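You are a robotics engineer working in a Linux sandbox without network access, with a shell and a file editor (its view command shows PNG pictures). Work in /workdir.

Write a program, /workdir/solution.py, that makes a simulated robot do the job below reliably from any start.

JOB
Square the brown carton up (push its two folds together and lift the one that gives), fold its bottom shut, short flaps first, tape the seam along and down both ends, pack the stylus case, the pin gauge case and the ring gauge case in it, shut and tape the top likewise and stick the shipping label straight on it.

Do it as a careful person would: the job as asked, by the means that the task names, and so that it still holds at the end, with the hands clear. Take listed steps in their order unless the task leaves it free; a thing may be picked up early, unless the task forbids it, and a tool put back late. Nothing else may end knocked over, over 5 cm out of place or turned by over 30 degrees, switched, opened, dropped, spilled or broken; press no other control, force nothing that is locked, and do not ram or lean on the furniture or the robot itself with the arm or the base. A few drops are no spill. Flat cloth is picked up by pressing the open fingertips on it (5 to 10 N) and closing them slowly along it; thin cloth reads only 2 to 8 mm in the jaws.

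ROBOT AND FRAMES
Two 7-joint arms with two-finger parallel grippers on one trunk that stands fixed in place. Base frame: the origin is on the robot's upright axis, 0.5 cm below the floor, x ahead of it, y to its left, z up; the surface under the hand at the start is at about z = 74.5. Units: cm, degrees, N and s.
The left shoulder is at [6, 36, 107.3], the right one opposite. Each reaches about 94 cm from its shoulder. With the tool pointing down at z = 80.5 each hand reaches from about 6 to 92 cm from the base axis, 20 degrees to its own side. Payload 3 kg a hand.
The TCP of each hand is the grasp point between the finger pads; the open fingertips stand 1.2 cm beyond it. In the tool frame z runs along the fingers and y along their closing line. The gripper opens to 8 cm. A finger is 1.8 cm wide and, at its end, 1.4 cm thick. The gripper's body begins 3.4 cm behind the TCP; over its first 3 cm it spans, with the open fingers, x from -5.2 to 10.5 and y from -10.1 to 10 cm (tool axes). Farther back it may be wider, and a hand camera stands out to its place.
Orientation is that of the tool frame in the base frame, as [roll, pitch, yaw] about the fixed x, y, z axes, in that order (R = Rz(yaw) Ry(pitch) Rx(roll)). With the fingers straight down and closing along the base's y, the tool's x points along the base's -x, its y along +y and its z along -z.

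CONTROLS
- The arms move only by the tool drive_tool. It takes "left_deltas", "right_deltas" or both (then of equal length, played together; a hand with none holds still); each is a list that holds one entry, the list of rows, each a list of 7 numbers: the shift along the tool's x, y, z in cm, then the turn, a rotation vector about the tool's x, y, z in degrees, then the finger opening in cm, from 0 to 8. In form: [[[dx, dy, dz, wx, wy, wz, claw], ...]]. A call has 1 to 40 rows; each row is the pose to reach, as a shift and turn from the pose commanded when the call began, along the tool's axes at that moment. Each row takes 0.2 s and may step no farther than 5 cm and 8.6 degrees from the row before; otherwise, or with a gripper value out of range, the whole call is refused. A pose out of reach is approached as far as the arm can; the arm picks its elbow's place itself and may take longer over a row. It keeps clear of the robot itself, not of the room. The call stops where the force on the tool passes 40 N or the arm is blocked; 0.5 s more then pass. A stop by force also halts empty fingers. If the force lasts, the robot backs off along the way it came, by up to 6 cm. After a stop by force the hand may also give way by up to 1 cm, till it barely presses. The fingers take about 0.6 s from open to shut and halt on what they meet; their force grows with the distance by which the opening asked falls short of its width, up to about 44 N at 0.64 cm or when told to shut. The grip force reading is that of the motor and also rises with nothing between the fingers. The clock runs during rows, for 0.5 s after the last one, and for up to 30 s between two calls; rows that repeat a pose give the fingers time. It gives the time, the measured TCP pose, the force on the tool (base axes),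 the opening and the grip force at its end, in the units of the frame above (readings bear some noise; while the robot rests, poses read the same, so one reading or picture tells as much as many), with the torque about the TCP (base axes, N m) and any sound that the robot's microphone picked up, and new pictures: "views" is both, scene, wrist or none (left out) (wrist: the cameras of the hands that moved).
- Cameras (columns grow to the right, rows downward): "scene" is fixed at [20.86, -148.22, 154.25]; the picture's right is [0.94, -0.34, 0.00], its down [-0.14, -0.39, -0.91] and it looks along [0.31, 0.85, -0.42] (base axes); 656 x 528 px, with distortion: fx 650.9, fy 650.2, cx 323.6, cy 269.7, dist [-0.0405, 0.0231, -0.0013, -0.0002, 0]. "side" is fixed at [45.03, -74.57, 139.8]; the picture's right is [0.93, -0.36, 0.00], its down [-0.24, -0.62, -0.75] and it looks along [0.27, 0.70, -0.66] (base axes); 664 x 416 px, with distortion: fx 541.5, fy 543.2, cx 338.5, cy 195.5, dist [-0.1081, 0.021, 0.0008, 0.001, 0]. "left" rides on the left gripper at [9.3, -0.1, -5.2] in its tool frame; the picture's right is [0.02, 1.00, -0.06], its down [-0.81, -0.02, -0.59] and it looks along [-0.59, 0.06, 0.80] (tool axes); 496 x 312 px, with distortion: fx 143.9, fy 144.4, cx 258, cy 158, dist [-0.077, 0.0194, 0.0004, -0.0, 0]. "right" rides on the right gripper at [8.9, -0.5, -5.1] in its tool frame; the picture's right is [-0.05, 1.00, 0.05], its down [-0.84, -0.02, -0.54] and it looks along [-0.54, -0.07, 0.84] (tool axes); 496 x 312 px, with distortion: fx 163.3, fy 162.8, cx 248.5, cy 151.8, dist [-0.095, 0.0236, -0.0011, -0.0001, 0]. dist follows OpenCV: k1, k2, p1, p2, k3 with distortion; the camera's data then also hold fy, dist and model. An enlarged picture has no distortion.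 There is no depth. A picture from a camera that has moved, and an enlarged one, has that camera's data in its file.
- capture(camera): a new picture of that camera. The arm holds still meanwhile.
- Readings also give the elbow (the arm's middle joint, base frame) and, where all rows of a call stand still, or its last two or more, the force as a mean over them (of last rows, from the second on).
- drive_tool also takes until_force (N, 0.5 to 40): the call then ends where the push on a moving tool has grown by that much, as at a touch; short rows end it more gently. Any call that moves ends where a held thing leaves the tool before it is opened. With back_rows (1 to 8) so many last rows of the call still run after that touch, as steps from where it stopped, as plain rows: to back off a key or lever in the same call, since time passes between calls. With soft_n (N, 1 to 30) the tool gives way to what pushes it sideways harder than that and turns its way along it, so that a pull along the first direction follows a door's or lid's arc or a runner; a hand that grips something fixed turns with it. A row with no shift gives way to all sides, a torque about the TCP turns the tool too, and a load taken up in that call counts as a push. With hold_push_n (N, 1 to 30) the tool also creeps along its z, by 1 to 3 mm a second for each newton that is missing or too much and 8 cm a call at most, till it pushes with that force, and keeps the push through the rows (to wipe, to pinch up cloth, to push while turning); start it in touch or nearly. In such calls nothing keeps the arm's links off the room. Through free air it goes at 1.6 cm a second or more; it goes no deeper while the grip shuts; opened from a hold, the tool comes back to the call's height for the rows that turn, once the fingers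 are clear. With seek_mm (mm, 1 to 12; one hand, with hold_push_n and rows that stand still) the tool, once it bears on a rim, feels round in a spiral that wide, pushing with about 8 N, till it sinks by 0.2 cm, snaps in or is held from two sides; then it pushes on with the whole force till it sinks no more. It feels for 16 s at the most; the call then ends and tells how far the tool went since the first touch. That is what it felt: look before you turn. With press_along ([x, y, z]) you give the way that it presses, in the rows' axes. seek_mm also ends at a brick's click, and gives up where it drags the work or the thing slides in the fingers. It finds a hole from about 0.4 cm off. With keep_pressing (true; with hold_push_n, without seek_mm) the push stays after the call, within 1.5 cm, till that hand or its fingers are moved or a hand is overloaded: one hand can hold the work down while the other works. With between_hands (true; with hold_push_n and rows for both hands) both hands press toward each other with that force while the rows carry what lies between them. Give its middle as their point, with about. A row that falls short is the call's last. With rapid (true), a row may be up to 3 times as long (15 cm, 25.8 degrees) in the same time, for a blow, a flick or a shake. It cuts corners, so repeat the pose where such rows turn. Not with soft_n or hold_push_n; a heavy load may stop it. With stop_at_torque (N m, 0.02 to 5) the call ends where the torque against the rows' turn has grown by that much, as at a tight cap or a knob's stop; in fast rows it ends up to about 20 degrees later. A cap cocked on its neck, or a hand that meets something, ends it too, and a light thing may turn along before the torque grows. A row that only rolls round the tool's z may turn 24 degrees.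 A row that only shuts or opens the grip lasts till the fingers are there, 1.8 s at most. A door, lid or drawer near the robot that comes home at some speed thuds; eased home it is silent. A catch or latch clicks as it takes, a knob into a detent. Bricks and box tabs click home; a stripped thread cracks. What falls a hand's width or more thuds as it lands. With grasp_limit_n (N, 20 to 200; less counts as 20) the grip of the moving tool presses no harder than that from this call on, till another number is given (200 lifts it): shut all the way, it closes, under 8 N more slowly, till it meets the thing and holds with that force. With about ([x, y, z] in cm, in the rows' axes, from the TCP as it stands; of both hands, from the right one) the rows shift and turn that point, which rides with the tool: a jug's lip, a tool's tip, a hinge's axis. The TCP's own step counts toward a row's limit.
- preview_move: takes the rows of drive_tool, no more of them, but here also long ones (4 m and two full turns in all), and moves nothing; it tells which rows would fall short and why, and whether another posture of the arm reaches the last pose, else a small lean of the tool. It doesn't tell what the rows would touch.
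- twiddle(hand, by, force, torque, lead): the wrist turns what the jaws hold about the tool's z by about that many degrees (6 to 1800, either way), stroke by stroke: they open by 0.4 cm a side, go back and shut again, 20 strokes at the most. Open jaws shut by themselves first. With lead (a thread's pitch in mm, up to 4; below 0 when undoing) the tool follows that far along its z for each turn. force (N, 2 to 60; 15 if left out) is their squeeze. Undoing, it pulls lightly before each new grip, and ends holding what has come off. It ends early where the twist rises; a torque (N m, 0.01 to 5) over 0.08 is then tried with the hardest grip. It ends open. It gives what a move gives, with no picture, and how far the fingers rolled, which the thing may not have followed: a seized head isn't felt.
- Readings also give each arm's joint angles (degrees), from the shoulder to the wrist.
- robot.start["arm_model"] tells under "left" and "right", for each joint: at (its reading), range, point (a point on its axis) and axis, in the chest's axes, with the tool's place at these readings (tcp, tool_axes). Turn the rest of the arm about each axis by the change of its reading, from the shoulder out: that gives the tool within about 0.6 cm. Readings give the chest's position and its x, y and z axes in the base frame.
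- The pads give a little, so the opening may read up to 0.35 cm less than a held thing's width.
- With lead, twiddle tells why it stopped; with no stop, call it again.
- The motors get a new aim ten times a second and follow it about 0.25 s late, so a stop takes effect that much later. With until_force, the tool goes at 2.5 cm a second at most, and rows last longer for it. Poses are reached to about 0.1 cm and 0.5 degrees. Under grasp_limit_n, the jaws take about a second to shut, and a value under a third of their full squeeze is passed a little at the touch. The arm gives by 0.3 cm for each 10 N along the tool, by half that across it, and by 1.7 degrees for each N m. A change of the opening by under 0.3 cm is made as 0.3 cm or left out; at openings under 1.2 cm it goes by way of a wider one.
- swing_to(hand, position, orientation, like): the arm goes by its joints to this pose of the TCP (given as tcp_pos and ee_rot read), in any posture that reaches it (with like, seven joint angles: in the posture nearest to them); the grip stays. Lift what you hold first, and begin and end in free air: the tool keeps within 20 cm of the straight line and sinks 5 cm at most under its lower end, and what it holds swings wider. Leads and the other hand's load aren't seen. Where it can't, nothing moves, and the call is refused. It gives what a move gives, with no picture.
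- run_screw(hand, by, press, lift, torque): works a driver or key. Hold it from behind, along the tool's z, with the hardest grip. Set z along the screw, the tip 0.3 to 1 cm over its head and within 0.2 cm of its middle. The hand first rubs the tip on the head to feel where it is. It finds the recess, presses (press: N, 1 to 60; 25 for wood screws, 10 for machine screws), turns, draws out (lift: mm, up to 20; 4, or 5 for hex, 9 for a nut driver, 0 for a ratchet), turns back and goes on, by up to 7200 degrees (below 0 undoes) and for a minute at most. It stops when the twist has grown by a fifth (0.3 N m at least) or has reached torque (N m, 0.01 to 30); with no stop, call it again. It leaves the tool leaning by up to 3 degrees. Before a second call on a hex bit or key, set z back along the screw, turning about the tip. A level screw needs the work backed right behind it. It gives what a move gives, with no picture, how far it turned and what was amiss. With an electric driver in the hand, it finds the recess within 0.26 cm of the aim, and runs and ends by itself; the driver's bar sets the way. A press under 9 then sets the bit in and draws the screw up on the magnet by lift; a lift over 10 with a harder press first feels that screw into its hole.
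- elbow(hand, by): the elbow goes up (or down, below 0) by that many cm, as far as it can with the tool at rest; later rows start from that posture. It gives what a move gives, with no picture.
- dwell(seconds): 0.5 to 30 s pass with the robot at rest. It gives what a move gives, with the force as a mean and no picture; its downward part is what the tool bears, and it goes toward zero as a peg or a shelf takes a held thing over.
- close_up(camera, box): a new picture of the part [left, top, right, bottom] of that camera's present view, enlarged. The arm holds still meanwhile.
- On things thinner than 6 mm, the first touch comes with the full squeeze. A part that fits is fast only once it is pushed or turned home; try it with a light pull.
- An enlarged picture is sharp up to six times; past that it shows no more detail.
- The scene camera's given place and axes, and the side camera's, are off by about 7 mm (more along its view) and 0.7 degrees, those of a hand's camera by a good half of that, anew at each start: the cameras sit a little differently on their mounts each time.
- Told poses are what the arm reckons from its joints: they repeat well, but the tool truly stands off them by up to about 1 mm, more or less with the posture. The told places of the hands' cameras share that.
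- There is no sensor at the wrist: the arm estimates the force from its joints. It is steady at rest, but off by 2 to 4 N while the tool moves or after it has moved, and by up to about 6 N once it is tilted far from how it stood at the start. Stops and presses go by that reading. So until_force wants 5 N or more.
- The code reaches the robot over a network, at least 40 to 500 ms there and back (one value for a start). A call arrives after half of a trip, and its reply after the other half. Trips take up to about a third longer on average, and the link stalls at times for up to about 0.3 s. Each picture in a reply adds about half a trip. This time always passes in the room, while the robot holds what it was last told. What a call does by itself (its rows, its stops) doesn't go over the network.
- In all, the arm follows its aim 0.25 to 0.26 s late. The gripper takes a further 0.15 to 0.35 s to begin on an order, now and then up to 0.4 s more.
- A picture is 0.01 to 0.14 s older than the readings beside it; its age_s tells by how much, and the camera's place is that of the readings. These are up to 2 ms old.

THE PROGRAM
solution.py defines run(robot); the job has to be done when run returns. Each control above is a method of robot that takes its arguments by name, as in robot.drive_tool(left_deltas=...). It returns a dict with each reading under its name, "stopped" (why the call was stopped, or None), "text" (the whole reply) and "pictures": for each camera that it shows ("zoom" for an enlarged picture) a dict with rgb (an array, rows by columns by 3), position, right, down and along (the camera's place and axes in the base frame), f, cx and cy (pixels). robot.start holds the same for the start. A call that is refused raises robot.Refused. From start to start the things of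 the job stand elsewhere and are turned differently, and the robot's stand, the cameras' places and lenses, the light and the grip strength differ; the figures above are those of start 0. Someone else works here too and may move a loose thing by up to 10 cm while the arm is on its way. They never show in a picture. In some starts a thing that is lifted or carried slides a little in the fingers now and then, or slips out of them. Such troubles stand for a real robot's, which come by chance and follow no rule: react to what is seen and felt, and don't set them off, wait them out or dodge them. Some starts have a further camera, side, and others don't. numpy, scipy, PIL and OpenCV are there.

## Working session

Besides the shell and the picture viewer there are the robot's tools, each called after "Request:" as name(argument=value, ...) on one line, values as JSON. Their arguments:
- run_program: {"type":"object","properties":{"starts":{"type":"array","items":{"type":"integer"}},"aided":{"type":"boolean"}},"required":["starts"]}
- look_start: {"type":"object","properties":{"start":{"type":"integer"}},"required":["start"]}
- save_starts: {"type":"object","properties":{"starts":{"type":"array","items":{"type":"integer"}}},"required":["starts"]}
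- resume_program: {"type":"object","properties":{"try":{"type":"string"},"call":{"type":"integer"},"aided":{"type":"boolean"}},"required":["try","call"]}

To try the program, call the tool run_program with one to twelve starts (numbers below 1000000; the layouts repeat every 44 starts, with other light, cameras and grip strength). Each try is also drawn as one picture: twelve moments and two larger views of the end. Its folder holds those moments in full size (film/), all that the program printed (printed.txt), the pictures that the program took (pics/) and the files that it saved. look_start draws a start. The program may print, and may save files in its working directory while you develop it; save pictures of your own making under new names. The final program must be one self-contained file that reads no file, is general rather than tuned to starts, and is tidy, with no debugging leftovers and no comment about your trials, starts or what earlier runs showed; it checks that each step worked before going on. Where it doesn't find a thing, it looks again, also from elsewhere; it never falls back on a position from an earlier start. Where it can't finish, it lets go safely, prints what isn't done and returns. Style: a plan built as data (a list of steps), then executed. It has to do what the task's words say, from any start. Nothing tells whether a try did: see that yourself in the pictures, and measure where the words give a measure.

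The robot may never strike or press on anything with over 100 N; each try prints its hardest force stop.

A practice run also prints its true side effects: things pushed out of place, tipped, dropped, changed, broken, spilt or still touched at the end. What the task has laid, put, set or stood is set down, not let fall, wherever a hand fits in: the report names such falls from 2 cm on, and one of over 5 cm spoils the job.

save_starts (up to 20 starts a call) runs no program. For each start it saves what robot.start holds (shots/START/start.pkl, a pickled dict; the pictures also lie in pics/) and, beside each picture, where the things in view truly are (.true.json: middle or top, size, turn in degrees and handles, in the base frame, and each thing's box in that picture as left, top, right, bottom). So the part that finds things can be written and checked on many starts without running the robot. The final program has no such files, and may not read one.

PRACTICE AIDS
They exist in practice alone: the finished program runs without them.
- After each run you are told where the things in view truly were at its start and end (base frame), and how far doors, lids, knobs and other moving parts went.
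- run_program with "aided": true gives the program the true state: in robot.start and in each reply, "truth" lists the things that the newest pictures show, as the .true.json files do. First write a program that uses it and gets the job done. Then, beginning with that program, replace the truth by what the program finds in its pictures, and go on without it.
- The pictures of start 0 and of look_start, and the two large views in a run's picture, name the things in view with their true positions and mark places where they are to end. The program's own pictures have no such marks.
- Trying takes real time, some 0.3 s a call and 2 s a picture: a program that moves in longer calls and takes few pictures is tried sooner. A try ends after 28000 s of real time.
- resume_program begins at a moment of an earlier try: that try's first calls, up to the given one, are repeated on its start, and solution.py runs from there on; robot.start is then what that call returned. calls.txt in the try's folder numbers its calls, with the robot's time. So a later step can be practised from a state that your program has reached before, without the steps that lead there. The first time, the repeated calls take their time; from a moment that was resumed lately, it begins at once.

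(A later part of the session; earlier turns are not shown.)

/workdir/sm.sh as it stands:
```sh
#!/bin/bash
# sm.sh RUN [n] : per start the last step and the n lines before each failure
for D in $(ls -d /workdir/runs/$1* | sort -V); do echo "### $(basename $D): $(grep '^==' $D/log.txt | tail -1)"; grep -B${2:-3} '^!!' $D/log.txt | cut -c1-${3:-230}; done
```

Request:
run_program(starts=[2,7,12,21,23,26,33,39], aided=true)

```text
start 2: the program ran to its end; ended at 863 s after 484 calls; force stops 1, the hardest at 40 N; side effects: none; picture: runs/110_start2/film.png
truly, at the start (base frame, cm): brown carton middle [64.6, -13.0, 75.0], turned -87.0 degrees; stylus case middle [64.8, 15.0, 76.2], turned -15.0 degrees; brown carton inside top [60.2, -13.2, 82.4], turned -87.0 degrees; pin gauge case middle [62.2, 3.1, 76.4], turned -134.0 degrees; ring gauge case middle [76.2, 5.6, 76.5], turned -95.0 degrees; shipping label middle [86.7, 12.5, 82.4], turned -100.0 degrees; brown carton back bottom flap middle [56.6, -27.9, 75.9], turned to 0.0 degrees (shut 90.0, open 0.0); brown carton right bottom flap middle [57.2, -30.5, 75.3], turned to -0.0 degrees (shut 90.0, open 0.0); brown carton back wall middle [65.3, -27.4, 75.9], turned to 178.0 degrees (shut 90.0, open 0.0); brown carton right wall middle [65.5, -30.1, 75.3], turned to 2.0 degrees (shut 90.0, open 0.0); brown carton front bottom flap middle [55.9, -13.5, 75.0], turned to 0.0 degrees (shut 90.0, open 0.0); brown carton left bottom flap middle [56.1, -10.8, 75.7], turned to 0.0 degrees (shut 90.0, open 0.0); brown carton back top flap middle [74.0, -27.0, 75.9], turned to 0.0 degrees (shut 90.0, open 0.0); brown carton right top flap middle [73.8, -29.6, 75.3], turned to -0.0 degrees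 (shut 90.0, open 0.0); brown carton left wall middle [64.5, -10.4, 75.7], turned to 2.0 degrees (shut 90.0, open 0.0); brown carton front top flap middle [73.3, -12.6, 75.0], turned to 0.0 degrees (shut 90.0, open 0.0)
truly, at the end (base frame, cm): brown carton middle [63.3, -1.2, 80.1], turned -49.0 degrees; stylus case middle [40.4, 52.1, 76.2], turned 14.0 degrees; brown carton inside top [57.7, -6.1, 75.6], turned -49.0 degrees; pin gauge case middle [52.0, 40.0, 76.4], turned -44.0 degrees; ring gauge case middle [68.0, 34.1, 76.5], turned -94.0 degrees; shipping label middle [86.7, 12.5, 82.4], turned -100.0 degrees; brown carton left top flap middle [48.7, 4.1, 85.2], turned to -82.8 degrees (shut 90.0, open 0.0); brown carton back top flap middle [49.5, -13.5, 85.6], turned to -82.8 degrees (shut 90.0, open 0.0); brown carton left wall middle [51.1, 1.4, 80.1], turned to 89.7 degrees (shut 90.0, open 0.0); brown carton back wall middle [52.2, -11.1, 80.1], turned to 90.3 degrees (shut 90.0, open 0.0); brown carton right top flap middle [66.8, -16.4, 85.2], turned to -82.1 degrees (shut 90.0, open 0.0); brown carton front top flap middle [66.0, 1.2, 85.7], turned to -81.2 degrees (shut 90.0, open 0.0)
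truly, parts that move: brown carton back bottom flap turns from 90 (shut) to 0 (open) degrees: 0 at the start, 0 to 90.3 on the way, 90.1 at the end; brown carton right bottom flap turns from 90 (shut) to 0 (open) degrees: -0 at the start, -3.9 to 108.4 on the way, 89.8 at the end; brown carton back wall turns from 90 (shut) to 0 (open) degrees: 178 at the start, 45 to 178 on the way, 90.3 at the end; brown carton right wall turns from 90 (shut) to 0 (open) degrees: 2 at the start, 2 to 135 on the way, 89.7 at the end; brown carton front bottom flap turns from 90 (shut) to 0 (open) degrees: 0 at the start, 0 to 90.3 on the way, 90.1 at the end; brown carton left bottom flap turns from 90 (shut) to 0 (open) degrees: 0 at the start, 0 to 109.4 on the way, 89.8 at the end; brown carton back top flap turns from 90 (shut) to 0 (open) degrees: 0 at the start, -140.7 to 1.3 on the way, -82.8 at the end; brown carton right top flap turns from 90 (shut) to 0 (open) degrees: -0 at the start, -139.4 to -0 on the way, -82.1 at the end
Could not pack the stylus case: stopped in row 5 (left hand): the held thing left the tool; the commanded pose is now the measured one.
Could not pack the stylus case: the stylus case could not be picked up.
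Could not pack the stylus case: the stylus case could not be picked up.
Not done: pack the stylus case; pack the pin gauge case; pack the ring gauge case; raise the top flaps; fold the short top flaps; fold the long top flaps; tape the top; put the tape gun back; peel the label off the feeder; stick the label on; press the label down; take the hands clear.

start 7: the program ran to its end; ended at 355 s after 192 calls; force stops 0; side effects: none; picture: runs/110_start7/film.png
truly, at the start (base frame, cm): brown carton middle [70.2, -19.6, 74.0], turned -48.0 degrees; stylus case middle [63.0, -5.4, 75.1], turned -153.0 degrees; brown carton inside top [67.2, -22.2, 81.8], turned -48.0 degrees; pin gauge case middle [75.6, 0.6, 75.3], turned -36.0 degrees; ring gauge case middle [54.8, 11.6, 75.4], turned -3.0 degrees; shipping label middle [79.0, 15.7, 81.3], turned -68.0 degrees; brown carton left bottom flap middle [62.9, -23.6, 74.6], turned to 0.0 degrees (shut 90.0, open 0.0); brown carton front bottom flap middle [63.8, -25.2, 74.0], turned to 0.0 degrees (shut 90.0, open 0.0); brown carton back bottom flap middle [73.9, -36.6, 74.9], turned to 0.0 degrees (shut 90.0, open 0.0); brown carton right bottom flap middle [75.4, -37.7, 74.2], turned to -0.0 degrees (shut 90.0, open 0.0); label feeder middle [81.5, 16.7, 77.5], turned -68.0 degrees; brown carton left wall middle [69.0, -18.2, 74.6], turned to 2.0 degrees (shut 90.0, open 0.0); brown carton back wall middle [80.3, -31.0, 74.9], turned to 178.0 degrees (shut 90.0, open 0.0); brown carton left top flap middle [75.0, -12.9, 74.6], turned to 0.0 degrees (shut 90.0, open 0.0); yellow lead plug middle [68.5, 37.5, 74.5], turned 163.0 degrees; brown carton front top flap middle [76.5, -13.9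, 74.0], turned to 0.0 degrees (shut 90.0, open 0.0)
truly, at the end (base frame, cm): brown carton middle [51.6, 9.4, 86.1], turned -161.0 degrees; stylus case middle [38.2, 49.9, 75.1], turned 164.0 degrees; brown carton inside top [54.1, 2.0, 90.1], turned -161.0 degrees; pin gauge case middle [54.3, -63.9, 75.3], turned -14.0 degrees; ring gauge case middle [52.2, 40.0, 75.4], turned -4.0 degrees; shipping label middle [79.0, 15.7, 81.3], turned -68.0 degrees; brown carton front bottom flap middle [51.6, 9.5, 94.6], turned to -0.6 degrees (shut 90.0, open 0.0); brown carton back bottom flap middle [56.1, -5.5, 94.6], turned to 1.0 degrees (shut 90.0, open 0.0); brown carton right bottom flap middle [48.1, -0.2, 92.1], turned to 63.4 degrees (shut 90.0, open 0.0); brown carton right wall middle [44.8, -1.2, 86.1], turned to 87.6 degrees (shut 90.0, open 0.0); brown carton back wall middle [56.1, -5.6, 86.1], turned to 92.4 degrees (shut 90.0, open 0.0); brown carton left bottom flap middle [59.6, 4.1, 92.1], turned to 63.0 degrees (shut 90.0, open 0.0); brown carton front top flap middle [51.6, 9.4, 77.6], turned to 0.2 degrees (shut 90.0, open 0.0); brown carton right top flap middle [44.8, -1.2, 78.0], turned to -0.0 degrees (shut 90.0, open 0.0); brown carton left wall middle [62.9, 5.0, 86.1], turned to 87.6 degrees (shut 90.0, open 0.0)
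truly, parts that move: brown carton left bottom flap turns from 90 (shut) to 0 (open) degrees: 0 at the start, 0 to 108.3 on the way, 63 at the end; brown carton front bottom flap turns from 90 (shut) to 0 (open) degrees: 0 at the start, -1.6 to 0.8 on the way, -0.6 at the end; brown carton back bottom flap turns from 90 (shut) to 0 (open) degrees: 0 at the start, -0.5 to 1.7 on the way, 1 at the end; brown carton right bottom flap turns from 90 (shut) to 0 (open) degrees: -0 at the start, -3.8 to 108.9 on the way, 63.4 at the end; brown carton left wall turns from 90 (shut) to 0 (open) degrees: 2 at the start, 2 to 134.5 on the way, 87.6 at the end; brown carton back wall turns from 90 (shut) to 0 (open) degrees: 178 at the start, 45.5 to 178 on the way, 92.4 at the end; brown carton left top flap turns from 90 (shut) to 0 (open) degrees: 0 at the start, 0 to 0 on the way, 0 at the end; brown carton front top flap turns from 90 (shut) to 0 (open) degrees: 0 at the start, 0 to 1 on the way, 0.2 at the end
Could not clear room for the work: stopped in row 4 (left hand): the held thing left the tool; the commanded pose is now the measured one.
Could not fold the long bottom flaps: a short flap blocks the long one.
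Could not fold the long bottom flaps: a short flap blocks the long one.
Could not fold the long bottom flaps: a short flap blocks the long one.
Not done: fold the long bottom flaps; tape the bottom; put the tape gun back; turn the carton over; spread the top flaps; pack the stylus case; pack the pin gauge case; pack the ring gauge case; raise the top flaps; fold the short top flaps; fold the long top flaps; tape the top; put the tape gun back; peel the label off the feeder; stick the label on; press the label down; take the hands clear.

start 12: the program ran to its end; ended at 431 s after 179 calls; force stops 1, the hardest at 40 N; side effects: none; picture: runs/110_start12/film.png
truly, at the start (base frame, cm): stylus case middle [65.9, -2.5, 74.4], turned 18.0 degrees; brown carton inside top [62.0, -23.7, 80.4], turned 166.0 degrees; pin gauge case middle [69.3, 20.4, 74.6], turned 74.0 degrees; ring gauge case middle [47.6, -0.4, 74.7], turned -20.0 degrees; shipping label middle [83.6, 8.4, 80.5], turned -95.0 degrees; brown carton back top flap middle [45.3, -33.0, 74.1], turned to 0.0 degrees (shut 90.0, open 0.0); brown carton right top flap middle [42.2, -31.8, 73.4], turned to -0.0 degrees (shut 90.0, open 0.0); brown carton back wall middle [47.3, -24.7, 74.1], turned to 178.0 degrees (shut 90.0, open 0.0); brown carton right wall middle [44.1, -23.9, 73.4], turned to 2.0 degrees (shut 90.0, open 0.0); brown carton front top flap middle [59.0, -36.3, 73.2], turned to 0.0 degrees (shut 90.0, open 0.0); brown carton left top flap middle [62.3, -36.7, 73.8], turned to 0.0 degrees (shut 90.0, open 0.0); red tape gun middle [57.3, -54.5, 75.9], turned 30.0 degrees; brown carton back bottom flap middle [49.3, -16.4, 74.1], turned to 0.0 degrees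 (shut 90.0, open 0.0); brown carton left wall middle [64.2, -28.7, 73.8], turned to 2.0 degrees (shut 90.0, open 0.0); brown carton right bottom flap middle [46.0, -16.0, 73.4], turned to -0.0 degrees (shut 90.0, open 0.0); label feeder middle [86.2, 8.1, 76.8], turned -95.0 degrees
truly, at the end (base frame, cm): brown carton middle [58.3, 9.2, 85.1], turned -174.0 degrees; stylus case middle [52.3, 39.9, 74.4], turned 14.0 degrees; brown carton inside top [59.0, 2.0, 89.4], turned -174.0 degrees; pin gauge case middle [55.9, 56.0, 74.6], turned 164.0 degrees; ring gauge case middle [70.0, 40.0, 74.7], turned 70.0 degrees; shipping label middle [83.6, 8.4, 80.5], turned -95.0 degrees; brown carton front bottom flap middle [58.3, 9.2, 93.6], turned to 0.0 degrees (shut 90.0, open 0.0); brown carton back bottom flap middle [59.1, -5.1, 93.6], turned to 1.0 degrees (shut 90.0, open 0.0); brown carton right bottom flap middle [51.4, 1.1, 91.3], turned to 62.9 degrees (shut 90.0, open 0.0); brown carton back wall middle [59.1, -5.2, 85.1], turned to 92.6 degrees (shut 90.0, open 0.0); brown carton right wall middle [48.2, 1.0, 85.1], turned to 87.4 degrees (shut 90.0, open 0.0); brown carton left bottom flap middle [66.0, 2.8, 91.3], turned to 62.2 degrees (shut 90.0, open 0.0)
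truly, parts that move: brown carton back top flap turns from 90 (shut) to 0 (open) degrees: 0 at the start, -1.5 to 1 on the way, 0.2 at the end; brown carton right top flap turns from 90 (shut) to 0 (open) degrees: -0 at the start, -0 to -0 on the way, -0 at the end; brown carton back wall turns from 90 (shut) to 0 (open) degrees: 178 at the start, 45.1 to 178 on the way, 92.6 at the end; brown carton right wall turns from 90 (shut) to 0 (open) degrees: 2 at the start, 2 to 134.9 on the way, 87.4 at the end; brown carton front top flap turns from 90 (shut) to 0 (open) degrees: 0 at the start, 0 to 2.8 on the way, 0.5 at the end; brown carton left top flap turns from 90 (shut) to 0 (open) degrees: 0 at the start, 0 to 0 on the way, 0 at the end; brown carton back bottom flap turns from 90 (shut) to 0 (open) degrees: 0 at the start, 0 to 3.2 on the way, 1 at the end; brown carton left wall turns from 90 (shut) to 0 (open) degrees: 2 at the start, 2 to 134.9 on the way, 87.4 at the end
Could not fold the long bottom flaps: a short flap blocks the long one.
Could not fold the long bottom flaps: a short flap blocks the long one.
Could not fold the long bottom flaps: a short flap blocks the long one.
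Not done: fold the long bottom flaps; tape the bottom; put the tape gun back; turn the carton over; spread the top flaps; pack the stylus case; pack the pin gauge case; pack the ring gauge case; raise the top flaps; fold the short top flaps; fold the long top flaps; tape the top; put the tape gun back; peel the label off the feeder; stick the label on; press the label down; take the hands clear.

start 21: the program ran to its end; ended at 691 s after 316 calls; force stops 1, the hardest at 40 N; side effects: none; picture: runs/110_start21/film.png
truly, at the start (base frame, cm): stylus case middle [70.7, -18.8, 75.3], turned 128.0 degrees; brown carton inside top [57.8, -27.3, 81.5], turned -167.0 degrees; pin gauge case middle [67.2, 9.2, 75.5], turned -116.0 degrees; ring gauge case middle [74.0, -12.9, 75.5], turned -46.0 degrees; shipping label middle [76.2, 5.0, 81.5], turned -102.0 degrees; brown carton back wall middle [44.9, -34.7, 75.1], turned to 178.0 degrees (shut 90.0, open 0.0); brown carton right wall middle [42.2, -35.4, 74.5], turned to 2.0 degrees (shut 90.0, open 0.0); brown carton back top flap middle [46.8, -43.1, 75.1], turned to 0.0 degrees (shut 90.0, open 0.0); brown carton back bottom flap middle [42.9, -26.4, 75.1], turned to 0.0 degrees (shut 90.0, open 0.0); brown carton right top flap middle [44.1, -43.3, 74.5], turned to -0.0 degrees (shut 90.0, open 0.0); brown carton right bottom flap middle [40.4, -27.4, 74.5], turned to -0.0 degrees (shut 90.0, open 0.0); label feeder middle [78.7, 4.5, 77.8], turned -102.0 degrees; brown carton front top flap middle [60.8, -39.8, 74.2], turned to 0.0 degrees (shut 90.0, open 0.0); brown carton left wall middle [61.4, -30.8, 74.8], turned to 2.0 degrees (shut 90.0, open 0.0); brown carton front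 bottom flap middle [56.8, -23.1, 74.2], turned to 0.0 degrees (shut 90.0, open 0.0); brown carton left top flap middle [63.3, -38.8, 74.8], turned to 0.0 degrees (shut 90.0, open 0.0)
truly, at the end (base frame, cm): brown carton middle [52.0, -5.7, 86.2], turned 1.0 degrees; stylus case middle [24.2, -72.1, 75.3], turned 39.0 degrees; brown carton inside top [51.9, 1.7, 90.5], turned 1.0 degrees; pin gauge case middle [54.0, 40.1, 75.5], turned -27.0 degrees; ring gauge case middle [38.1, -64.1, 75.5], turned -75.0 degrees; shipping label middle [76.2, 5.0, 81.5], turned -102.0 degrees; brown carton back bottom flap middle [51.9, 5.4, 91.0], turned to 90.3 degrees (shut 90.0, open 0.0); brown carton front bottom flap middle [52.0, -2.0, 91.0], turned to 90.3 degrees (shut 90.0, open 0.0); brown carton left bottom flap middle [45.6, 1.6, 90.7], turned to 90.0 degrees (shut 90.0, open 0.0); brown carton back wall middle [51.9, 9.0, 86.2], turned to 90.4 degrees (shut 90.0, open 0.0); brown carton left wall middle [41.9, 1.5, 86.2], turned to 89.6 degrees (shut 90.0, open 0.0); brown carton back top flap middle [51.9, 8.9, 77.6], turned to 1.1 degrees (shut 90.0, open 0.0); brown carton front top flap middle [52.0, -5.7, 77.6], turned to -0.3 degrees (shut 90.0, open 0.0)
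truly, parts that move: brown carton back wall turns from 90 (shut) to 0 (open) degrees: 178 at the start, 45.1 to 178 on the way, 90.4 at the end; brown carton right wall turns from 90 (shut) to 0 (open) degrees: 2 at the start, 2 to 134.9 on the way, 89.6 at the end; brown carton back top flap turns from 90 (shut) to 0 (open) degrees: 0 at the start, -0.1 to 1.2 on the way, 1.1 at the end; brown carton back bottom flap turns from 90 (shut) to 0 (open) degrees: 0 at the start, -1.6 to 90.3 on the way, 90.3 at the end; brown carton right top flap turns from 90 (shut) to 0 (open) degrees: -0 at the start, -0 to -0 on the way, -0 at the end; brown carton right bottom flap turns from 90 (shut) to 0 (open) degrees: -0 at the start, -4.5 to 109.5 on the way, 90 at the end; brown carton front top flap turns from 90 (shut) to 0 (open) degrees: 0 at the start, -0.3 to 1.3 on the way, -0.3 at the end; brown carton left wall turns from 90 (shut) to 0 (open) degrees: 2 at the start, 2 to 134.9 on the way, 89.6 at the end
Could not fold the long bottom flaps: a short flap blocks the long one.
Could not put the tape gun back: stopped in row 13 (right hand): the held thing left the tool; the commanded pose is now the measured one.
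Could not put the tape gun back: the tape gun could not be picked up.
Could not put the tape gun back: the tape gun could not be picked up.
Not done: put the tape gun back; turn the carton over; spread the top flaps; pack the stylus case; pack the pin gauge case; pack the ring gauge case; raise the top flaps; fold the short top flaps; fold the long top flaps; tape the top; put the tape gun back; peel the label off the feeder; stick the label on; press the label down; take the hands clear.

start 23: the program ran to its end; ended at 325 s after 155 calls; force stops 0; side effects: none; picture: runs/110_start23/film.png
truly, at the start (base frame, cm): stylus case middle [70.0, -4.7, 75.6], turned -153.0 degrees; brown carton inside top [59.4, -21.0, 81.3], turned -130.0 degrees; pin gauge case middle [55.8, 17.5, 75.8], turned 160.0 degrees; ring gauge case middle [59.0, 4.0, 75.9], turned -70.0 degrees; shipping label middle [82.3, 19.3, 81.8], turned -59.0 degrees; brown carton back bottom flap middle [47.8, -28.6, 75.3], turned to 0.0 degrees (shut 90.0, open 0.0); brown carton right bottom flap middle [45.8, -31.7, 74.7], turned to -0.0 degrees (shut 90.0, open 0.0); brown carton back wall middle [54.2, -33.9, 75.3], turned to 178.0 degrees (shut 90.0, open 0.0); brown carton right wall middle [51.8, -36.7, 74.7], turned to 2.0 degrees (shut 90.0, open 0.0); brown carton front bottom flap middle [56.3, -18.4, 74.5], turned to 0.0 degrees (shut 90.0, open 0.0); brown carton right top flap middle [57.9, -41.8, 74.7], turned to -0.0 degrees (shut 90.0, open 0.0); brown carton back top flap middle [60.5, -39.2, 75.3], turned to 0.0 degrees (shut 90.0, open 0.0); brown carton left bottom flap middle [59.0, -15.8, 75.1], turned to 0.0 degrees (shut 90.0, open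 0.0); brown carton left wall middle [65.0, -20.9, 75.1], turned to 2.0 degrees (shut 90.0, open 0.0); brown carton front top flap middle [69.0, -29.0, 74.5], turned to 0.0 degrees (shut 90.0, open 0.0); brown carton left top flap middle [71.1, -25.9, 75.1], turned to 0.0 degrees (shut 90.0, open 0.0)
truly, at the end (base frame, cm): brown carton middle [55.8, 3.2, 85.9], turned -163.0 degrees; stylus case middle [49.9, 40.1, 75.6], turned 176.0 degrees; brown carton inside top [57.8, -3.3, 90.2], turned -163.0 degrees; pin gauge case middle [44.0, 54.2, 75.8], turned -171.0 degrees; ring gauge case middle [52.0, 26.0, 75.9], turned -100.0 degrees; shipping label middle [82.3, 19.3, 81.8], turned -59.0 degrees; brown carton front bottom flap middle [55.8, 3.2, 94.2], turned to -0.0 degrees (shut 90.0, open 0.0); brown carton back bottom flap middle [59.2, -10.0, 94.2], turned to 1.1 degrees (shut 90.0, open 0.0); brown carton right bottom flap middle [50.5, -5.7, 91.9], turned to 63.8 degrees (shut 90.0, open 0.0); brown carton right wall middle [47.5, -6.5, 85.9], turned to 87.2 degrees (shut 90.0, open 0.0); brown carton back wall middle [59.2, -10.0, 85.9], turned to 92.8 degrees (shut 90.0, open 0.0); brown carton left bottom flap middle [64.6, -1.1, 91.9], turned to 63.9 degrees (shut 90.0, open 0.0); brown carton right top flap middle [47.5, -6.5, 78.0], turned to -0.0 degrees (shut 90.0, open 0.0)
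truly, parts that move: brown carton back bottom flap turns from 90 (shut) to 0 (open) degrees: 0 at the start, 0 to 1.6 on the way, 1.1 at the end; brown carton right bottom flap turns from 90 (shut) to 0 (open) degrees: -0 at the start, -4.5 to 109.8 on the way, 63.8 at the end; brown carton back wall turns from 90 (shut) to 0 (open) degrees: 178 at the start, 45 to 178 on the way, 92.8 at the end; brown carton right wall turns from 90 (shut) to 0 (open) degrees: 2 at the start, 2 to 135 on the way, 87.2 at the end; brown carton front bottom flap turns from 90 (shut) to 0 (open) degrees: 0 at the start, -1.2 to 1.5 on the way, -0 at the end; brown carton right top flap turns from 90 (shut) to 0 (open) degrees: -0 at the start, -0 to -0 on the way, -0 at the end; brown carton back top flap turns from 90 (shut) to 0 (open) degrees: 0 at the start, 0 to 1.3 on the way, 0.4 at the end; brown carton left bottom flap turns from 90 (shut) to 0 (open) degrees: 0 at the start, 0 to 109.7 on the way, 63.9 at the end
Could not fold the long bottom flaps: a short flap blocks the long one.
Could not fold the long bottom flaps: a short flap blocks the long one.
Could not fold the long bottom flaps: a short flap blocks the long one.
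Not done: fold the long bottom flaps; tape the bottom; put the tape gun back; turn the carton over; spread the top flaps; pack the stylus case; pack the pin gauge case; pack the ring gauge case; raise the top flaps; fold the short top flaps; fold the long top flaps; tape the top; put the tape gun back; peel the label off the feeder; stick the label on; press the label down; take the hands clear.

start 26: the program ran to its end; ended at 827 s after 342 calls; force stops 0; side effects: none; picture: runs/110_start26/film.png
truly, at the start (base frame, cm): brown carton middle [49.2, -24.6, 73.4], turned -29.0 degrees; stylus case middle [58.0, -3.1, 74.6], turned 149.0 degrees; brown carton inside top [47.3, -28.0, 81.0], turned -29.0 degrees; pin gauge case middle [74.2, -7.5, 74.8], turned -27.0 degrees; ring gauge case middle [65.8, 9.9, 74.9], turned -70.0 degrees; shipping label middle [77.6, 3.6, 80.8], turned -94.0 degrees; brown carton left bottom flap middle [44.0, -30.7, 74.1], turned to 0.0 degrees (shut 90.0, open 0.0); label feeder middle [80.2, 3.5, 77.0], turned -94.0 degrees; brown carton front bottom flap middle [45.1, -31.8, 73.4], turned to 0.0 degrees (shut 90.0, open 0.0); brown carton back bottom flap middle [58.0, -39.0, 74.3], turned to 0.0 degrees (shut 90.0, open 0.0); brown carton left wall middle [47.9, -23.9, 74.1], turned to 2.0 degrees (shut 90.0, open 0.0); brown carton right bottom flap middle [59.5, -39.4, 73.7], turned to -0.0 degrees (shut 90.0, open 0.0); brown carton back wall middle [62.0, -31.8, 74.3], turned to 178.0 degrees (shut 90.0, open 0.0); brown carton left top flap middle [51.7, -17.0, 74.1], turned to 0.0 degrees (shut 90.0, open 0.0); brown carton front top flap middle [53.2, -17.4, 73.4], turned to 0.0 degrees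 (shut 90.0, open 0.0); brown carton back top flap middle [66.1, -24.6, 74.3], turned to 0.0 degrees (shut 90.0, open 0.0)
truly, at the end (base frame, cm): brown carton middle [56.9, -3.9, 77.9], turned 6.0 degrees; stylus case middle [64.3, -11.9, 75.3], turned -91.0 degrees; brown carton inside top [57.7, -11.5, 74.0], turned 6.0 degrees; pin gauge case middle [52.9, -11.0, 75.5], turned 96.0 degrees; ring gauge case middle [59.2, -9.8, 75.6], turned 1.0 degrees; shipping label middle [77.6, 3.6, 80.8], turned -94.0 degrees; brown carton front top flap middle [56.9, -3.6, 86.2], turned to -5.2 degrees (shut 90.0, open 0.0); brown carton back top flap middle [58.6, -19.5, 86.1], turned to -7.3 degrees (shut 90.0, open 0.0); brown carton left top flap middle [51.7, -12.1, 84.3], turned to 52.5 degrees (shut 90.0, open 0.0); brown carton back wall middle [58.6, -19.0, 77.9], turned to 90.3 degrees (shut 90.0, open 0.0)
truly, parts that move: brown carton left bottom flap turns from 90 (shut) to 0 (open) degrees: 0 at the start, 0 to 109.7 on the way, 89.7 at the end; brown carton front bottom flap turns from 90 (shut) to 0 (open) degrees: 0 at the start, -1.6 to 90.3 on the way, 90 at the end; brown carton back bottom flap turns from 90 (shut) to 0 (open) degrees: 0 at the start, -0.4 to 90.3 on the way, 90 at the end; brown carton left wall turns from 90 (shut) to 0 (open) degrees: 2 at the start, 2 to 135 on the way, 89.7 at the end; brown carton right bottom flap turns from 90 (shut) to 0 (open) degrees: -0 at the start, -3.4 to 109 on the way, 89.7 at the end; brown carton back wall turns from 90 (shut) to 0 (open) degrees: 178 at the start, 45 to 178 on the way, 90.3 at the end; brown carton left top flap turns from 90 (shut) to 0 (open) degrees: 0 at the start,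 -139.2 to 109.4 on the way, 52.5 at the end; brown carton front top flap turns from 90 (shut) to 0 (open) degrees: 0 at the start, -140.8 to 16.7 on the way, -5.2 at the end
Could not fold the long top flaps: a short flap blocks the long one.
Could not fold the long top flaps: a short flap blocks the long one.
Could not fold the long top flaps: a short flap blocks the long one.
Not done: fold the long top flaps; tape the top; put the tape gun back; peel the label off the feeder; stick the label on; press the label down; take the hands clear.

start 33: the program ran to its end; ended at 339 s after 162 calls; force stops 0; side effects: none; picture: runs/110_start33/film.png
truly, at the start (base frame, cm): brown carton middle [69.5, -10.8, 75.2], turned -101.0 degrees; stylus case middle [60.0, 10.5, 76.3], turned -168.0 degrees; brown carton inside top [65.3, -10.1, 83.1], turned -101.0 degrees; pin gauge case middle [82.0, 3.1, 76.5], turned -82.0 degrees; ring gauge case middle [73.3, 24.8, 76.6], turned 123.0 degrees; shipping label middle [90.4, 15.1, 82.5], turned -73.0 degrees; brown carton back wall middle [66.6, -26.0, 76.1], turned to 178.0 degrees (shut 90.0, open 0.0); brown carton back bottom flap middle [58.0, -24.4, 76.1], turned to 0.0 degrees (shut 90.0, open 0.0); brown carton right wall middle [66.4, -27.4, 75.4], turned to 2.0 degrees (shut 90.0, open 0.0); brown carton right bottom flap middle [58.1, -25.8, 75.4], turned to -0.0 degrees (shut 90.0, open 0.0); brown carton back top flap middle [75.3, -27.6, 76.1], turned to 0.0 degrees (shut 90.0, open 0.0); brown carton right top flap middle [74.7, -28.9, 75.4], turned to -0.0 degrees (shut 90.0, open 0.0); brown carton left wall middle [69.7, -9.5, 75.8], turned to 2.0 degrees (shut 90.0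, open 0.0); brown carton left bottom flap middle [61.5, -8.0, 75.8], turned to 0.0 degrees (shut 90.0, open 0.0); brown carton front bottom flap middle [60.8, -9.2, 75.2], turned to 0.0 degrees (shut 90.0, open 0.0); brown carton left top flap middle [78.0, -11.0, 75.8], turned to 0.0 degrees (shut 90.0, open 0.0)
truly, at the end (base frame, cm): brown carton middle [58.2, -0.3, 87.7], turned -167.0 degrees; stylus case middle [52.3, 40.0, 76.3], turned -169.0 degrees; brown carton inside top [60.0, -8.0, 91.9], turned -167.0 degrees; pin gauge case middle [69.9, 40.0, 76.5], turned 10.0 degrees; ring gauge case middle [73.3, 24.8, 76.6], turned 123.0 degrees; shipping label middle [90.4, 15.1, 82.5], turned -73.0 degrees; brown carton front bottom flap middle [58.2, -0.2, 96.5], turned to -0.6 degrees (shut 90.0, open 0.0); brown carton back bottom flap middle [61.2, -15.8, 96.5], turned to 0.9 degrees (shut 90.0, open 0.0); brown carton right bottom flap middle [54.2, -9.5, 93.9], turned to 63.4 degrees (shut 90.0, open 0.0); brown carton right wall middle [50.7, -10.1, 87.7], turned to 87.6 degrees (shut 90.0, open 0.0); brown carton back wall middle [61.2, -15.8, 87.7], turned to 92.4 degrees (shut 90.0, open 0.0); brown carton left bottom flap middle [65.3, -6.6, 93.9], turned to 63.9 degrees (shut 90.0, open 0.0); brown carton front top flap middle [58.2, -0.3, 78.9], turned to 0.4 degrees (shut 90.0, open 0.0)
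truly, parts that move: brown carton back wall turns from 90 (shut) to 0 (open) degrees: 178 at the start, 45 to 178 on the way, 92.4 at the end; brown carton back bottom flap turns from 90 (shut) to 0 (open) degrees: 0 at the start, -1.2 to 1.7 on the way, 0.9 at the end; brown carton right wall turns from 90 (shut) to 0 (open) degrees: 2 at the start, 2 to 135 on the way, 87.6 at the end; brown carton right bottom flap turns from 90 (shut) to 0 (open) degrees: -0 at the start, -3.4 to 108.9 on the way, 63.4 at the end; brown carton back top flap turns from 90 (shut) to 0 (open) degrees: 0 at the start, -0.1 to 0.3 on the way, -0.1 at the end; brown carton right top flap turns from 90 (shut) to 0 (open) degrees: -0 at the start, -0 to -0 on the way, -0 at the end; brown carton left wall turns from 90 (shut) to 0 (open) degrees: 2 at the start, 2 to 135 on the way, 87.6 at the end; brown carton left bottom flap turns from 90 (shut) to 0 (open) degrees: 0 at the start, 0 to 109.7 on the way, 63.9 at the end
Could not fold the long bottom flaps: a short flap blocks the long one.
Could not fold the long bottom flaps: a short flap blocks the long one.
Could not fold the long bottom flaps: a short flap blocks the long one.
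Not done: fold the long bottom flaps; tape the bottom; put the tape gun back; turn the carton over; spread the top flaps; pack the stylus case; pack the pin gauge case; pack the ring gauge case; raise the top flaps; fold the short top flaps; fold the long top flaps; tape the top; put the tape gun back; peel the label off the feeder; stick the label on; press the label down; take the hands clear.

start 39: the program ran to its end; ended at 415 s after 183 calls; force stops 0; side effects: parcel gun is still touched; picture: runs/110_start39/film.png
truly, at the start (base frame, cm): brown carton middle [67.2, -35.2, 73.5], turned -97.0 degrees; stylus case middle [48.9, -14.2, 74.5], turned 157.0 degrees; brown carton inside top [63.4, -34.7, 80.7], turned -97.0 degrees; pin gauge case middle [78.1, -19.0, 74.7], turned -177.0 degrees; ring gauge case middle [48.0, 3.0, 74.8], turned 26.0 degrees; shipping label middle [80.2, -5.9, 80.8], turned -97.0 degrees; brown carton back bottom flap middle [57.4, -48.2, 74.3], turned to 0.0 degrees (shut 90.0, open 0.0); brown carton front bottom flap middle [59.2, -34.2, 73.5], turned to 0.0 degrees (shut 90.0, open 0.0); brown carton left bottom flap middle [60.0, -30.9, 74.1], turned to 0.0 degrees (shut 90.0, open 0.0); label feeder middle [82.8, -6.2, 77.0], turned -97.0 degrees; brown carton back wall middle [65.4, -49.2, 74.3], turned to 178.0 degrees (shut 90.0, open 0.0); brown carton left wall middle [67.6, -31.9, 74.1], turned to 2.0 degrees (shut 90.0, open 0.0); red tape gun middle [53.9, -67.6, 76.2], turned 6.0 degrees; yellow lead plug middle [69.8, 25.3, 74.0], turned 126.0 degrees; brown carton back top flap middle [73.4, -50.3, 74.3], turned to 0.0 degrees (shut 90.0, open 0.0)
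truly, at the end (base frame, cm): brown carton middle [50.9, -7.2, 84.9], turned -6.0 degrees; stylus case middle [52.0, 40.1, 74.5], turned -175.0 degrees; brown carton inside top [51.6, 0.0, 88.7], turned -6.0 degrees; pin gauge case middle [27.7, -63.8, 74.7], turned -177.0 degrees; ring gauge case middle [51.9, 54.1, 74.8], turned -4.0 degrees; shipping label middle [80.2, -5.9, 80.8], turned -97.0 degrees; red tape gun middle [37.2, -20.5, 109.5], turned -9.0 degrees; brown carton left bottom flap middle [44.7, 0.7, 88.9], turned to 90.0 degrees (shut 90.0, open 0.0); brown carton front bottom flap middle [51.2, -3.7, 89.3], turned to 90.3 degrees (shut 90.0, open 0.0); brown carton left wall middle [41.1, 1.1, 84.9], turned to 89.7 degrees (shut 90.0, open 0.0); brown carton back bottom flap middle [52.1, 3.6, 89.3], turned to 90.3 degrees (shut 90.0, open 0.0); brown carton back wall middle [52.5, 7.2, 84.9], turned to 90.3 degrees (shut 90.0, open 0.0); brown carton right bottom flap middle [58.6, -0.8, 88.9], turned to 90.0 degrees (shut 90.0, open 0.0); brown carton left top flap middle [41.1, 1.1, 77.2], turned to 0.0 degrees (shut 90.0, open 0.0); brown carton front top flap middle [50.9, -7.2, 76.8], turned to 0.3 degrees (shut 90.0, open 0.0); brown carton right wall middle [62.2, -1.1, 84.9], turned to 89.7 degrees (shut 90.0, open 0.0)
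truly, parts that move: brown carton back bottom flap turns from 90 (shut) to 0 (open) degrees: 0 at the start, -1.4 to 90.3 on the way, 90.3 at the end; brown carton front bottom flap turns from 90 (shut) to 0 (open) degrees: 0 at the start, 0 to 90.3 on the way, 90.3 at the end; brown carton left bottom flap turns from 90 (shut) to 0 (open) degrees: 0 at the start, 0 to 105.9 on the way, 90 at the end; brown carton back wall turns from 90 (shut) to 0 (open) degrees: 178 at the start, 45 to 178 on the way, 90.3 at the end; brown carton left wall turns from 90 (shut) to 0 (open) degrees: 2 at the start, 2 to 135 on the way, 89.7 at the end; brown carton back top flap turns from 90 (shut) to 0 (open) degrees: 0 at the start, 0 to 1.4 on the way, 0.9 at the end; brown carton front top flap turns from 90 (shut) to 0 (open) degrees: 0 at the start, -0.2 to 1.6 on the way, 0.3 at the end; brown carton left top flap turns from 90 (shut) to 0 (open) degrees: 0 at the start, 0 to 0 on the way, 0 at the end
Could not tape the bottom: a pose is out of reach.
Could not step back: swing_to was refused: it found no way there; nothing moved.
```

```bash
cd /workdir; ./sm.sh 110 0 260
```

```text
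### 110_start2: == end (call 484)
!! Failed('stopped in row 5 (left hand): the held thing left the tool; the commanded pose is now the measured one') ['pack:1783', 'reach:1225', 'travel:1204', 'move:206']
--
!! Failed('the stylus case could not be picked up') ['pack:1780', 'take:1367']
--
!! Failed('the stylus case could not be picked up') ['pack:1780', 'take:1367']
### 110_start7: == end (call 192)
!! Failed('stopped in row 4 (left hand): the held thing left the tool; the commanded pose is now the measured one') ['clear_bench:1556', 'set_aside:1429', 'take:1363', 'move:206']
--
!! Failed('a short flap blocks the long one') ['fold_longs:1656']
--
!! Failed('a short flap blocks the long one') ['fold_longs:1656']
--
!! Failed('a short flap blocks the long one') ['fold_longs:1656']
### 110_start12: == end (call 179)
!! Failed('a short flap blocks the long one') ['fold_longs:1656']
--
!! Failed('a short flap blocks the long one') ['fold_longs:1656']
--
!! Failed('a short flap blocks the long one') ['fold_longs:1656']
### 110_start21: == end (call 316)
!! Failed('a short flap blocks the long one') ['fold_longs:1656']
--
!! Failed('stopped in row 13 (right hand): the held thing left the tool; the commanded pose is now the measured one') ['return_gun:1731', 'set_down:1373', 'reach:1225', 'travel:1204']
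--
!! Failed('the tape gun could not be picked up') ['return_gun:1730', 'take:1367']
--
!! Failed('the tape gun could not be picked up') ['return_gun:1730', 'take:1367']
### 110_start23: == end (call 155)
!! Failed('a short flap blocks the long one') ['fold_longs:1656']
--
!! Failed('a short flap blocks the long one') ['fold_longs:1656']
--
!! Failed('a short flap blocks the long one') ['fold_longs:1656']
### 110_start26: == end (call 342)
!! Failed('a short flap blocks the long one') ['fold_longs:1656']
--
!! Failed('a short flap blocks the long one') ['fold_longs:1656']
--
!! Failed('a short flap blocks the long one') ['fold_longs:1656']
### 110_start33: == end (call 162)
!! Failed('a short flap blocks the long one') ['fold_longs:1656']
--
!! Failed('a short flap blocks the long one') ['fold_longs:1656']
--
!! Failed('a short flap blocks the long one') ['fold_longs:1656']
### 110_start39: == 7 tape the bottom (call 182)
!! OutOfReach('a pose is out of reach') ['tape_seam:1719', 'roll:1703', 'move:206', 'follow:214']
--
!! Traceback (most recent call last):
--
!! crash ^^^^^^^^^^^^^^^^
```

```bash
cd /workdir && cat > sq.sh <<'E'
#!/bin/bash
# squeeze log lines
sed -E 's/ el=\[[^]]*\]//g; s/ t=[0-9.]*//; s/ [lr]w=[0-9]*//g; s/ +/ /g; s/\(the readings.*//; s/; the commanded.*//' | cut -c1-${1:-200}
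E
chmod +x sq.sh; for i in 7 12 23 26; do echo "## $i"; grep -m1 -B4 'short flap blocks' runs/110_start$i/log.txt | head -4 | ./sq.sh; done; echo; grep -h 'passed its limit' runs/110_start{12,21,2}/log.txt | ./sq.sh 260; echo '## 39'; tail -32 runs/110_start39/log.txt | ./sq.sh 230
```

```text
## 7
#163 l:[52.8 5 97.5] e=0.19 F=[-1 0 1] g=8.0 r:[ 56.3 -6 100.9] e=0.21 F=[-0 1 2] g=8.0 lb=63 rb=63 
#164 l:[53.1 5.1 91.2] e=0.24 F=[-2 1 4] g=6.0 lb=96 rb=96 
#165 l:[53.1 5 90.9] e=0.27 F=[-2 1 5] g=6.1 lb=99 rb=98 
#166 r:[56.2 -6 99.4] e=5.26 F=[-2 1 4] g=8.0 lb=98 rb=97 TOUCH
## 12
#139 l:[57.2 2.3 96.7] e=0.23 F=[-0 0 -0] g=8.0 r:[59.8 -7.6 99.9] e=0.03 F=[-0 -2 2] g=8.0 lb=62 rb=63 
#140 l:[57.5 2.4 90.5] e=0.29 F=[-0 -1 2] g=6.1 lb=64 rb=96 @59.6,0.4,89.4,-169 
#141 l:[57.4 2.3 90.3] e=0.36 F=[-3 -0 5] g=6.0 lb=66 rb=99 
#142 r:[59.5 -5.6 97.9] e=3.02 F=[ 0 -2 4] g=8.0 bb=3 ft=3 lb=62 rb=99 @59.6,0.8,89.4,-169 TOUCH
## 23
#125 l:[54.9 -1.9 97.5] e=0.09 F=[ 2 -1 -1] g=8.0 r:[ 58.5 -11 100.1] e=0.15 F=[ 4 -3 1] g=8.0 lb=64 rb=64 
#126 l:[55.4 -1.7 91.2] e=0.13 F=[ 0 -1 4] g=6.4 lb=95 rb=97 @57,-3.7,90.2,-163 
#127 l:[55.3 -1.7 91 ] e=0.12 F=[ 2 -1 3] g=6.4 lb=98 rb=100 
#128 r:[ 58.4 -10.9 98.4] e=4.63 F=[ 4 -5 1] g=8.0 lb=97 rb=99 TOUCH
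## 26
#313 l:[57.2 -8.4 89.7] e=0.11 F=[ 0 1 -1] g=8.0 r:[ 58.8 -19.8 92.5] e=0.21 F=[-2 1 -1] g=8.0 bt=-5 ft=-5 lt=52 rt=52 
#314 l:[57.5 -8.4 82.7] e=0.18 F=[0 1 5] g=5.1 bt=-5 ft=-5 lt=98 rt=98 
#315 l:[57.5 -8.4 82.4] e=0.22 F=[0 1 5] g=5.1 bt=-5 ft=-5 lt=101 rt=102 
#316 r:[ 58.7 -19.8 90.7] e=5.52 F=[-3 2 1] g=8.0 bt=-5 ft=-5 lt=100 rt=100 TOUCH

#102 l:[63 4.6 76 ] e=1.24 F=[-1 3 0] g=4.0 r:[ 61.6 -18.6 88.7] e=2.65 F=[-1 -4 -0] g=4.0 @58.2,-6.8,80.4,-93 stopped in row 4 (right hand): the force on the tool passed its limit at 40 N 
#63 l:[67.7 8.9 78.3] e=1.20 F=[-2 -3 1] g=0.0 stopped in row 7 (left hand): the force on the tool passed its limit at 40 N 
#77 l:[62.9 3.2 76.2] e=0.14 F=[-1 -1 2] g=4.0 r:[ 61.5 -30.7 77.8] e=0.21 F=[-0 2 0] g=8.0 stopped in row 3 (left hand): the force on the tool passed its limit at 40 N 
## 39
 try: return step.action(packer, *a)
 ~~~~~~~~~~~^^^^^^^^^^^^
 File "solution.py", line 1695, in tape_seam
 grasp = self.raise_gun()
 File "solution.py", line 1673, in raise_gun
 self.take(GUN)
 ~~~~~~~~~^^^^^
 File "solution.py", line 1349, in take
 cost, hand, grasp, opening = self.grasps(name)[0]
 ~~~~~~~~~~~^^^^^^
 File "solution.py", line 1331, in grasps
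 values = self.bench.things[name] + [*by, 0, 0, 0]
 ~~~~~~~~~~~~~~~~~^^^^^^
KeyError: 'tape gun'
 ['tape_seam:1695', 'raise_gun:1673', 'take:1349', 'grasps:1331']
!! crash ^^^^^^^^^^^^^^^^
 File "solution.py", line 2016, in action
 try: return step.action(packer, *a)
 ~~~~~~~~~~~^^^^^^^^^^^^
 File "solution.py", line 1695, in tape_seam
 grasp = self.raise_gun()
 File "solution.py", line 1673, in raise_gun
 self.take(GUN)
 ~~~~~~~~~^^^^^
 File "solution.py", line 1349, in take
 cost, hand, grasp, opening = self.grasps(name)[0]
 ~~~~~~~~~~~^^^^^^
 File "solution.py", line 1331, in grasps
 values = self.bench.things[name] + [*by, 0, 0, 0]
 ~~~~~~~~~~~~~~~~~^^^^^^
KeyError: 'tape gun'
```

```bash
cd /workdir && sed -n '/^== 6/,$p' runs/110_start12/log.txt | grep -v '^!!' | tail -26 | grep -v 'g=0.0\|g=3.0' | ./sq.sh; echo '## 21'; grep -B7 -A6 '^#63 ' runs/110_start21/log.txt | ./sq.sh; echo '## 39'; grep -B7 -A7 'OutOfReach' runs/110_start39/log.txt | ./sq.sh 300
```

```text
#153 l:[58.7 3.1 90.3] e=0.24 F=[-0 0 4] g=6.2 lb=96 rb=98 
#154 r:[60.9 -6.8 98 ] e=4.73 F=[ 0 -1 3] g=8.0 bb=2 lb=95 rb=97 TOUCH
#156 l:[58.7 3 90.4] e=0.33 F=[-0 0 2] g=6.2 r:[60.9 -6.8 98 ] e=0.01 F=[ 0 -1 3] g=8.0 bb=2 lb=95 rb=97 
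#157 l:[58.7 3 95.4] e=0.25 F=[ 2 0 -2] g=6.2 r:[ 61.5 -9.7 100.2] e=0.09 F=[-1 -1 0] g=8.0 lb=62 rb=63 
 carton 0.70 59.95 0.63 11.05 73.02 87.20 62.00 0.00 | true [60.2, 0.9, 89.4] -169.0 lb=62 rb=63
== 6 fold the long bottom flaps (call 160)
 spot 1.60 58.00 2.00 6.00 
#162 l:[58.5 7.6 96.4] e=0.24 F=[ 0 -0 -1] g=4.0 lb=62 rb=63 
#163 l:[58.5 7.6 96.4] e=0.24 F=[ 0 -1 -1] g=0.3 lb=62 rb=63 @60.3,0.5,89.4,-169 
#164 l:[57.3 9 96.4] e=0.24 F=[1 1 1] g=0.3 lb=62 rb=63 @58.5,1.9,89.4,-174 
#165 l:[57.3 9 96.4] e=0.23 F=[1 1 0] g=4.0 lb=62 rb=63 
#166 l:[ 57.2 9 101.4] e=0.21 F=[ 0 -2 -2] g=4.0 lb=62 rb=63 
 carton 0.70 58.12 1.69 6.72 73.02 87.08 62.00 0.00 | true [58.4, 1.9, 89.4] -174.0 lb=62 rb=63
 spot 0.42 58.12 1.69 6.72 
#170 l:[57.5 4.3 96.9] e=0.26 F=[ 1 1 -1] g=8.0 r:[59 -5.8 99.8] e=0.08 F=[-0 -0 2] g=8.0 lb=62 rb=63 
#171 l:[57.8 4.4 90.7] e=0.34 F=[0 2 3] g=6.1 lb=92 rb=93 @59,2,89.4,-174 
#172 l:[57.8 4.4 90.4] e=0.32 F=[-0 0 3] g=6.2 lb=95 rb=96 
#173 r:[59 -5.5 98 ] e=4.62 F=[ 1 -1 5] g=8.0 lb=94 rb=95 TOUCH
#175 l:[57.8 4.4 90.6] e=0.43 F=[1 1 3] g=6.1 r:[59 -5.5 98 ] e=0.01 F=[ 0 -1 4] g=8.0 lb=94 rb=95 
#176 l:[57.8 4.4 95.4] e=0.17 F=[ 0 -1 0] g=6.2 r:[ 59.4 -8.5 100.2] e=0.06 F=[0 0 1] g=8.0 lb=62 rb=63 
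 carton 0.73 58.67 1.83 5.59 73.02 87.41 62.00 0.00 | true [59.0, 2.0, 89.4] -174.0 lb=62 rb=63
== end (call 179)
## 21
#56 r:[ 22.4 -73.6 75.9] e=0.25 F=[-1 1 6] g=3.0 
#57 r:[ 22.4 -73.6 75.8] e=0.23 F=[-0 -1 1] g=6.2 
#58 r:[ 22.4 -73.6 81.7] e=0.21 F=[ 0 1 -0] g=6.2 
#59 l:[66.8 9.2 88.8] e=0.20 F=[-2 -3 1] g=8.0 r:[ 38.2 -61.2 113.9] e=0.24 F=[ 0 -0 1] g=0.0 
 pin gauge case 0.85 67.17 9.27 63.65 73.95 0.94 | true [67.2, 9.2, 75.5] -116.0 
 pin gauge case 1.00 67.27 9.30 63.98 73.95 0.94 | true [67.2, 9.2, 75.5] -116.0 
#62 l:[67.6 9 80 ] e=0.21 F=[-0 -2 -2] g=0.0 
#63 l:[67.7 8.9 78.3] e=1.20 F=[-2 -3 1] g=0.0 stopped in row 7 (left hand): the force on the tool passed its limit at 40 N 
#64 l:[67.8 9.1 78.2] e=1.16 F=[-2 -2 1] g=0.0 TOUCH
#65 l:[67.8 9.1 78.2] e=0.21 F=[-2 -3 4] g=0.0 
#66 l:[59.5 12.7 78.2] e=0.19 F=[ 1 -3 3] g=0.0 
#67 l:[59.5 12.7 78.2] e=0.20 F=[-1 -2 4] g=0.0 
#68 l:[59.5 12.7 82 ] e=0.08 F=[ 0 -2 1] g=0.0 
#69 l:[59.8 14.6 85.3] e=0.11 F=[-2 -3 1] g=8.0 
## 39
#168 l:[53.4 6.3 91 ] e=0.09 F=[-1 -2 -2] g=7.0 
#169 l:[53.5 6.3 90.8] e=0.22 F=[-2 -1 1] g=7.0 
#170 l:[53.5 6.3 90.8] e=0.43 F=[-3 -1 9] g=7.0 
#171 l:[53.5 6.2 90.8] e=0.69 F=[-3 -1 13] g=7.0 
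#172 l:[53.5 6.3 90.8] e=0.93 F=[-3 -1 21] g=7.0 
#173 r:[ 42 1 109.6] e=0.49 F=[ 5 -0 9] g=2.2 heard: rip, rip, rip, rip
#174 r:[ 26 2.6 103.2] e=1.87 F=[ 2 1 -4] g=2.2 q=[ 34 -30 30 167 164 46 -33] right hand out of reach, approached as far as the arm can: row 37 (row 37: joint 5 at its end (1 is at the shoulder); short by 0.6 cm and 2.0 degrees)
!! OutOfReach('a pose is out of reach') ['tape_seam:1719', 'roll:1703', 'move:206', 'follow:214']
#177 l:[53.6 6.3 90.8] e=0.94 F=[-2 -2 22] g=7.0 r:[ 26 2.6 103.2] e=0.00 F=[ 1 1 -4] g=2.2 q=[ 34 -30 30 167 164 46 -33] 
#178 l:[53.7 8.9 93.4] e=0.08 F=[-2 -2 -3] g=7.0 r:[ 25 -0.2 105.7] e=0.05 F=[ 2 1 -6] g=2.2 q=[ 38 -41 27 171 160 40 -26] 
#179 r:[ 32.4 -20.4 109.6] e=60.92 F=[ 1 2 -4] g=2.2 q=[ 80 -67 -54 151 163 -33 -111] l:[ 48.6 14.9 104.2] e=18.97 F=[-2 -1 -3] g=0.0 right hand out of reach, approached as far as the arm can: row 12 (row 12: joint 5, 6 at its end (1 is at the shoulder); short by 2.3 cm and 3.0 degrees) | heard: sna
#180 l:[ 38 27.6 113.4] e=0.13 F=[-0 -1 -0] g=0.0 
#181 r:[ 32.4 -20.4 109.8] e=60.94 F=[ 1 1 -5] g=2.2 q=[ 80 -67 -54 151 163 -33 -111] right hand out of reach, approached as far as the arm can: row 2 (row 2: joint 5, 6 at its end (1 is at the shoulder); short by 2.6 cm and 3.0 degrees)
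== 7 tape the bottom (call 182)
!! Traceback (most recent call last):
```

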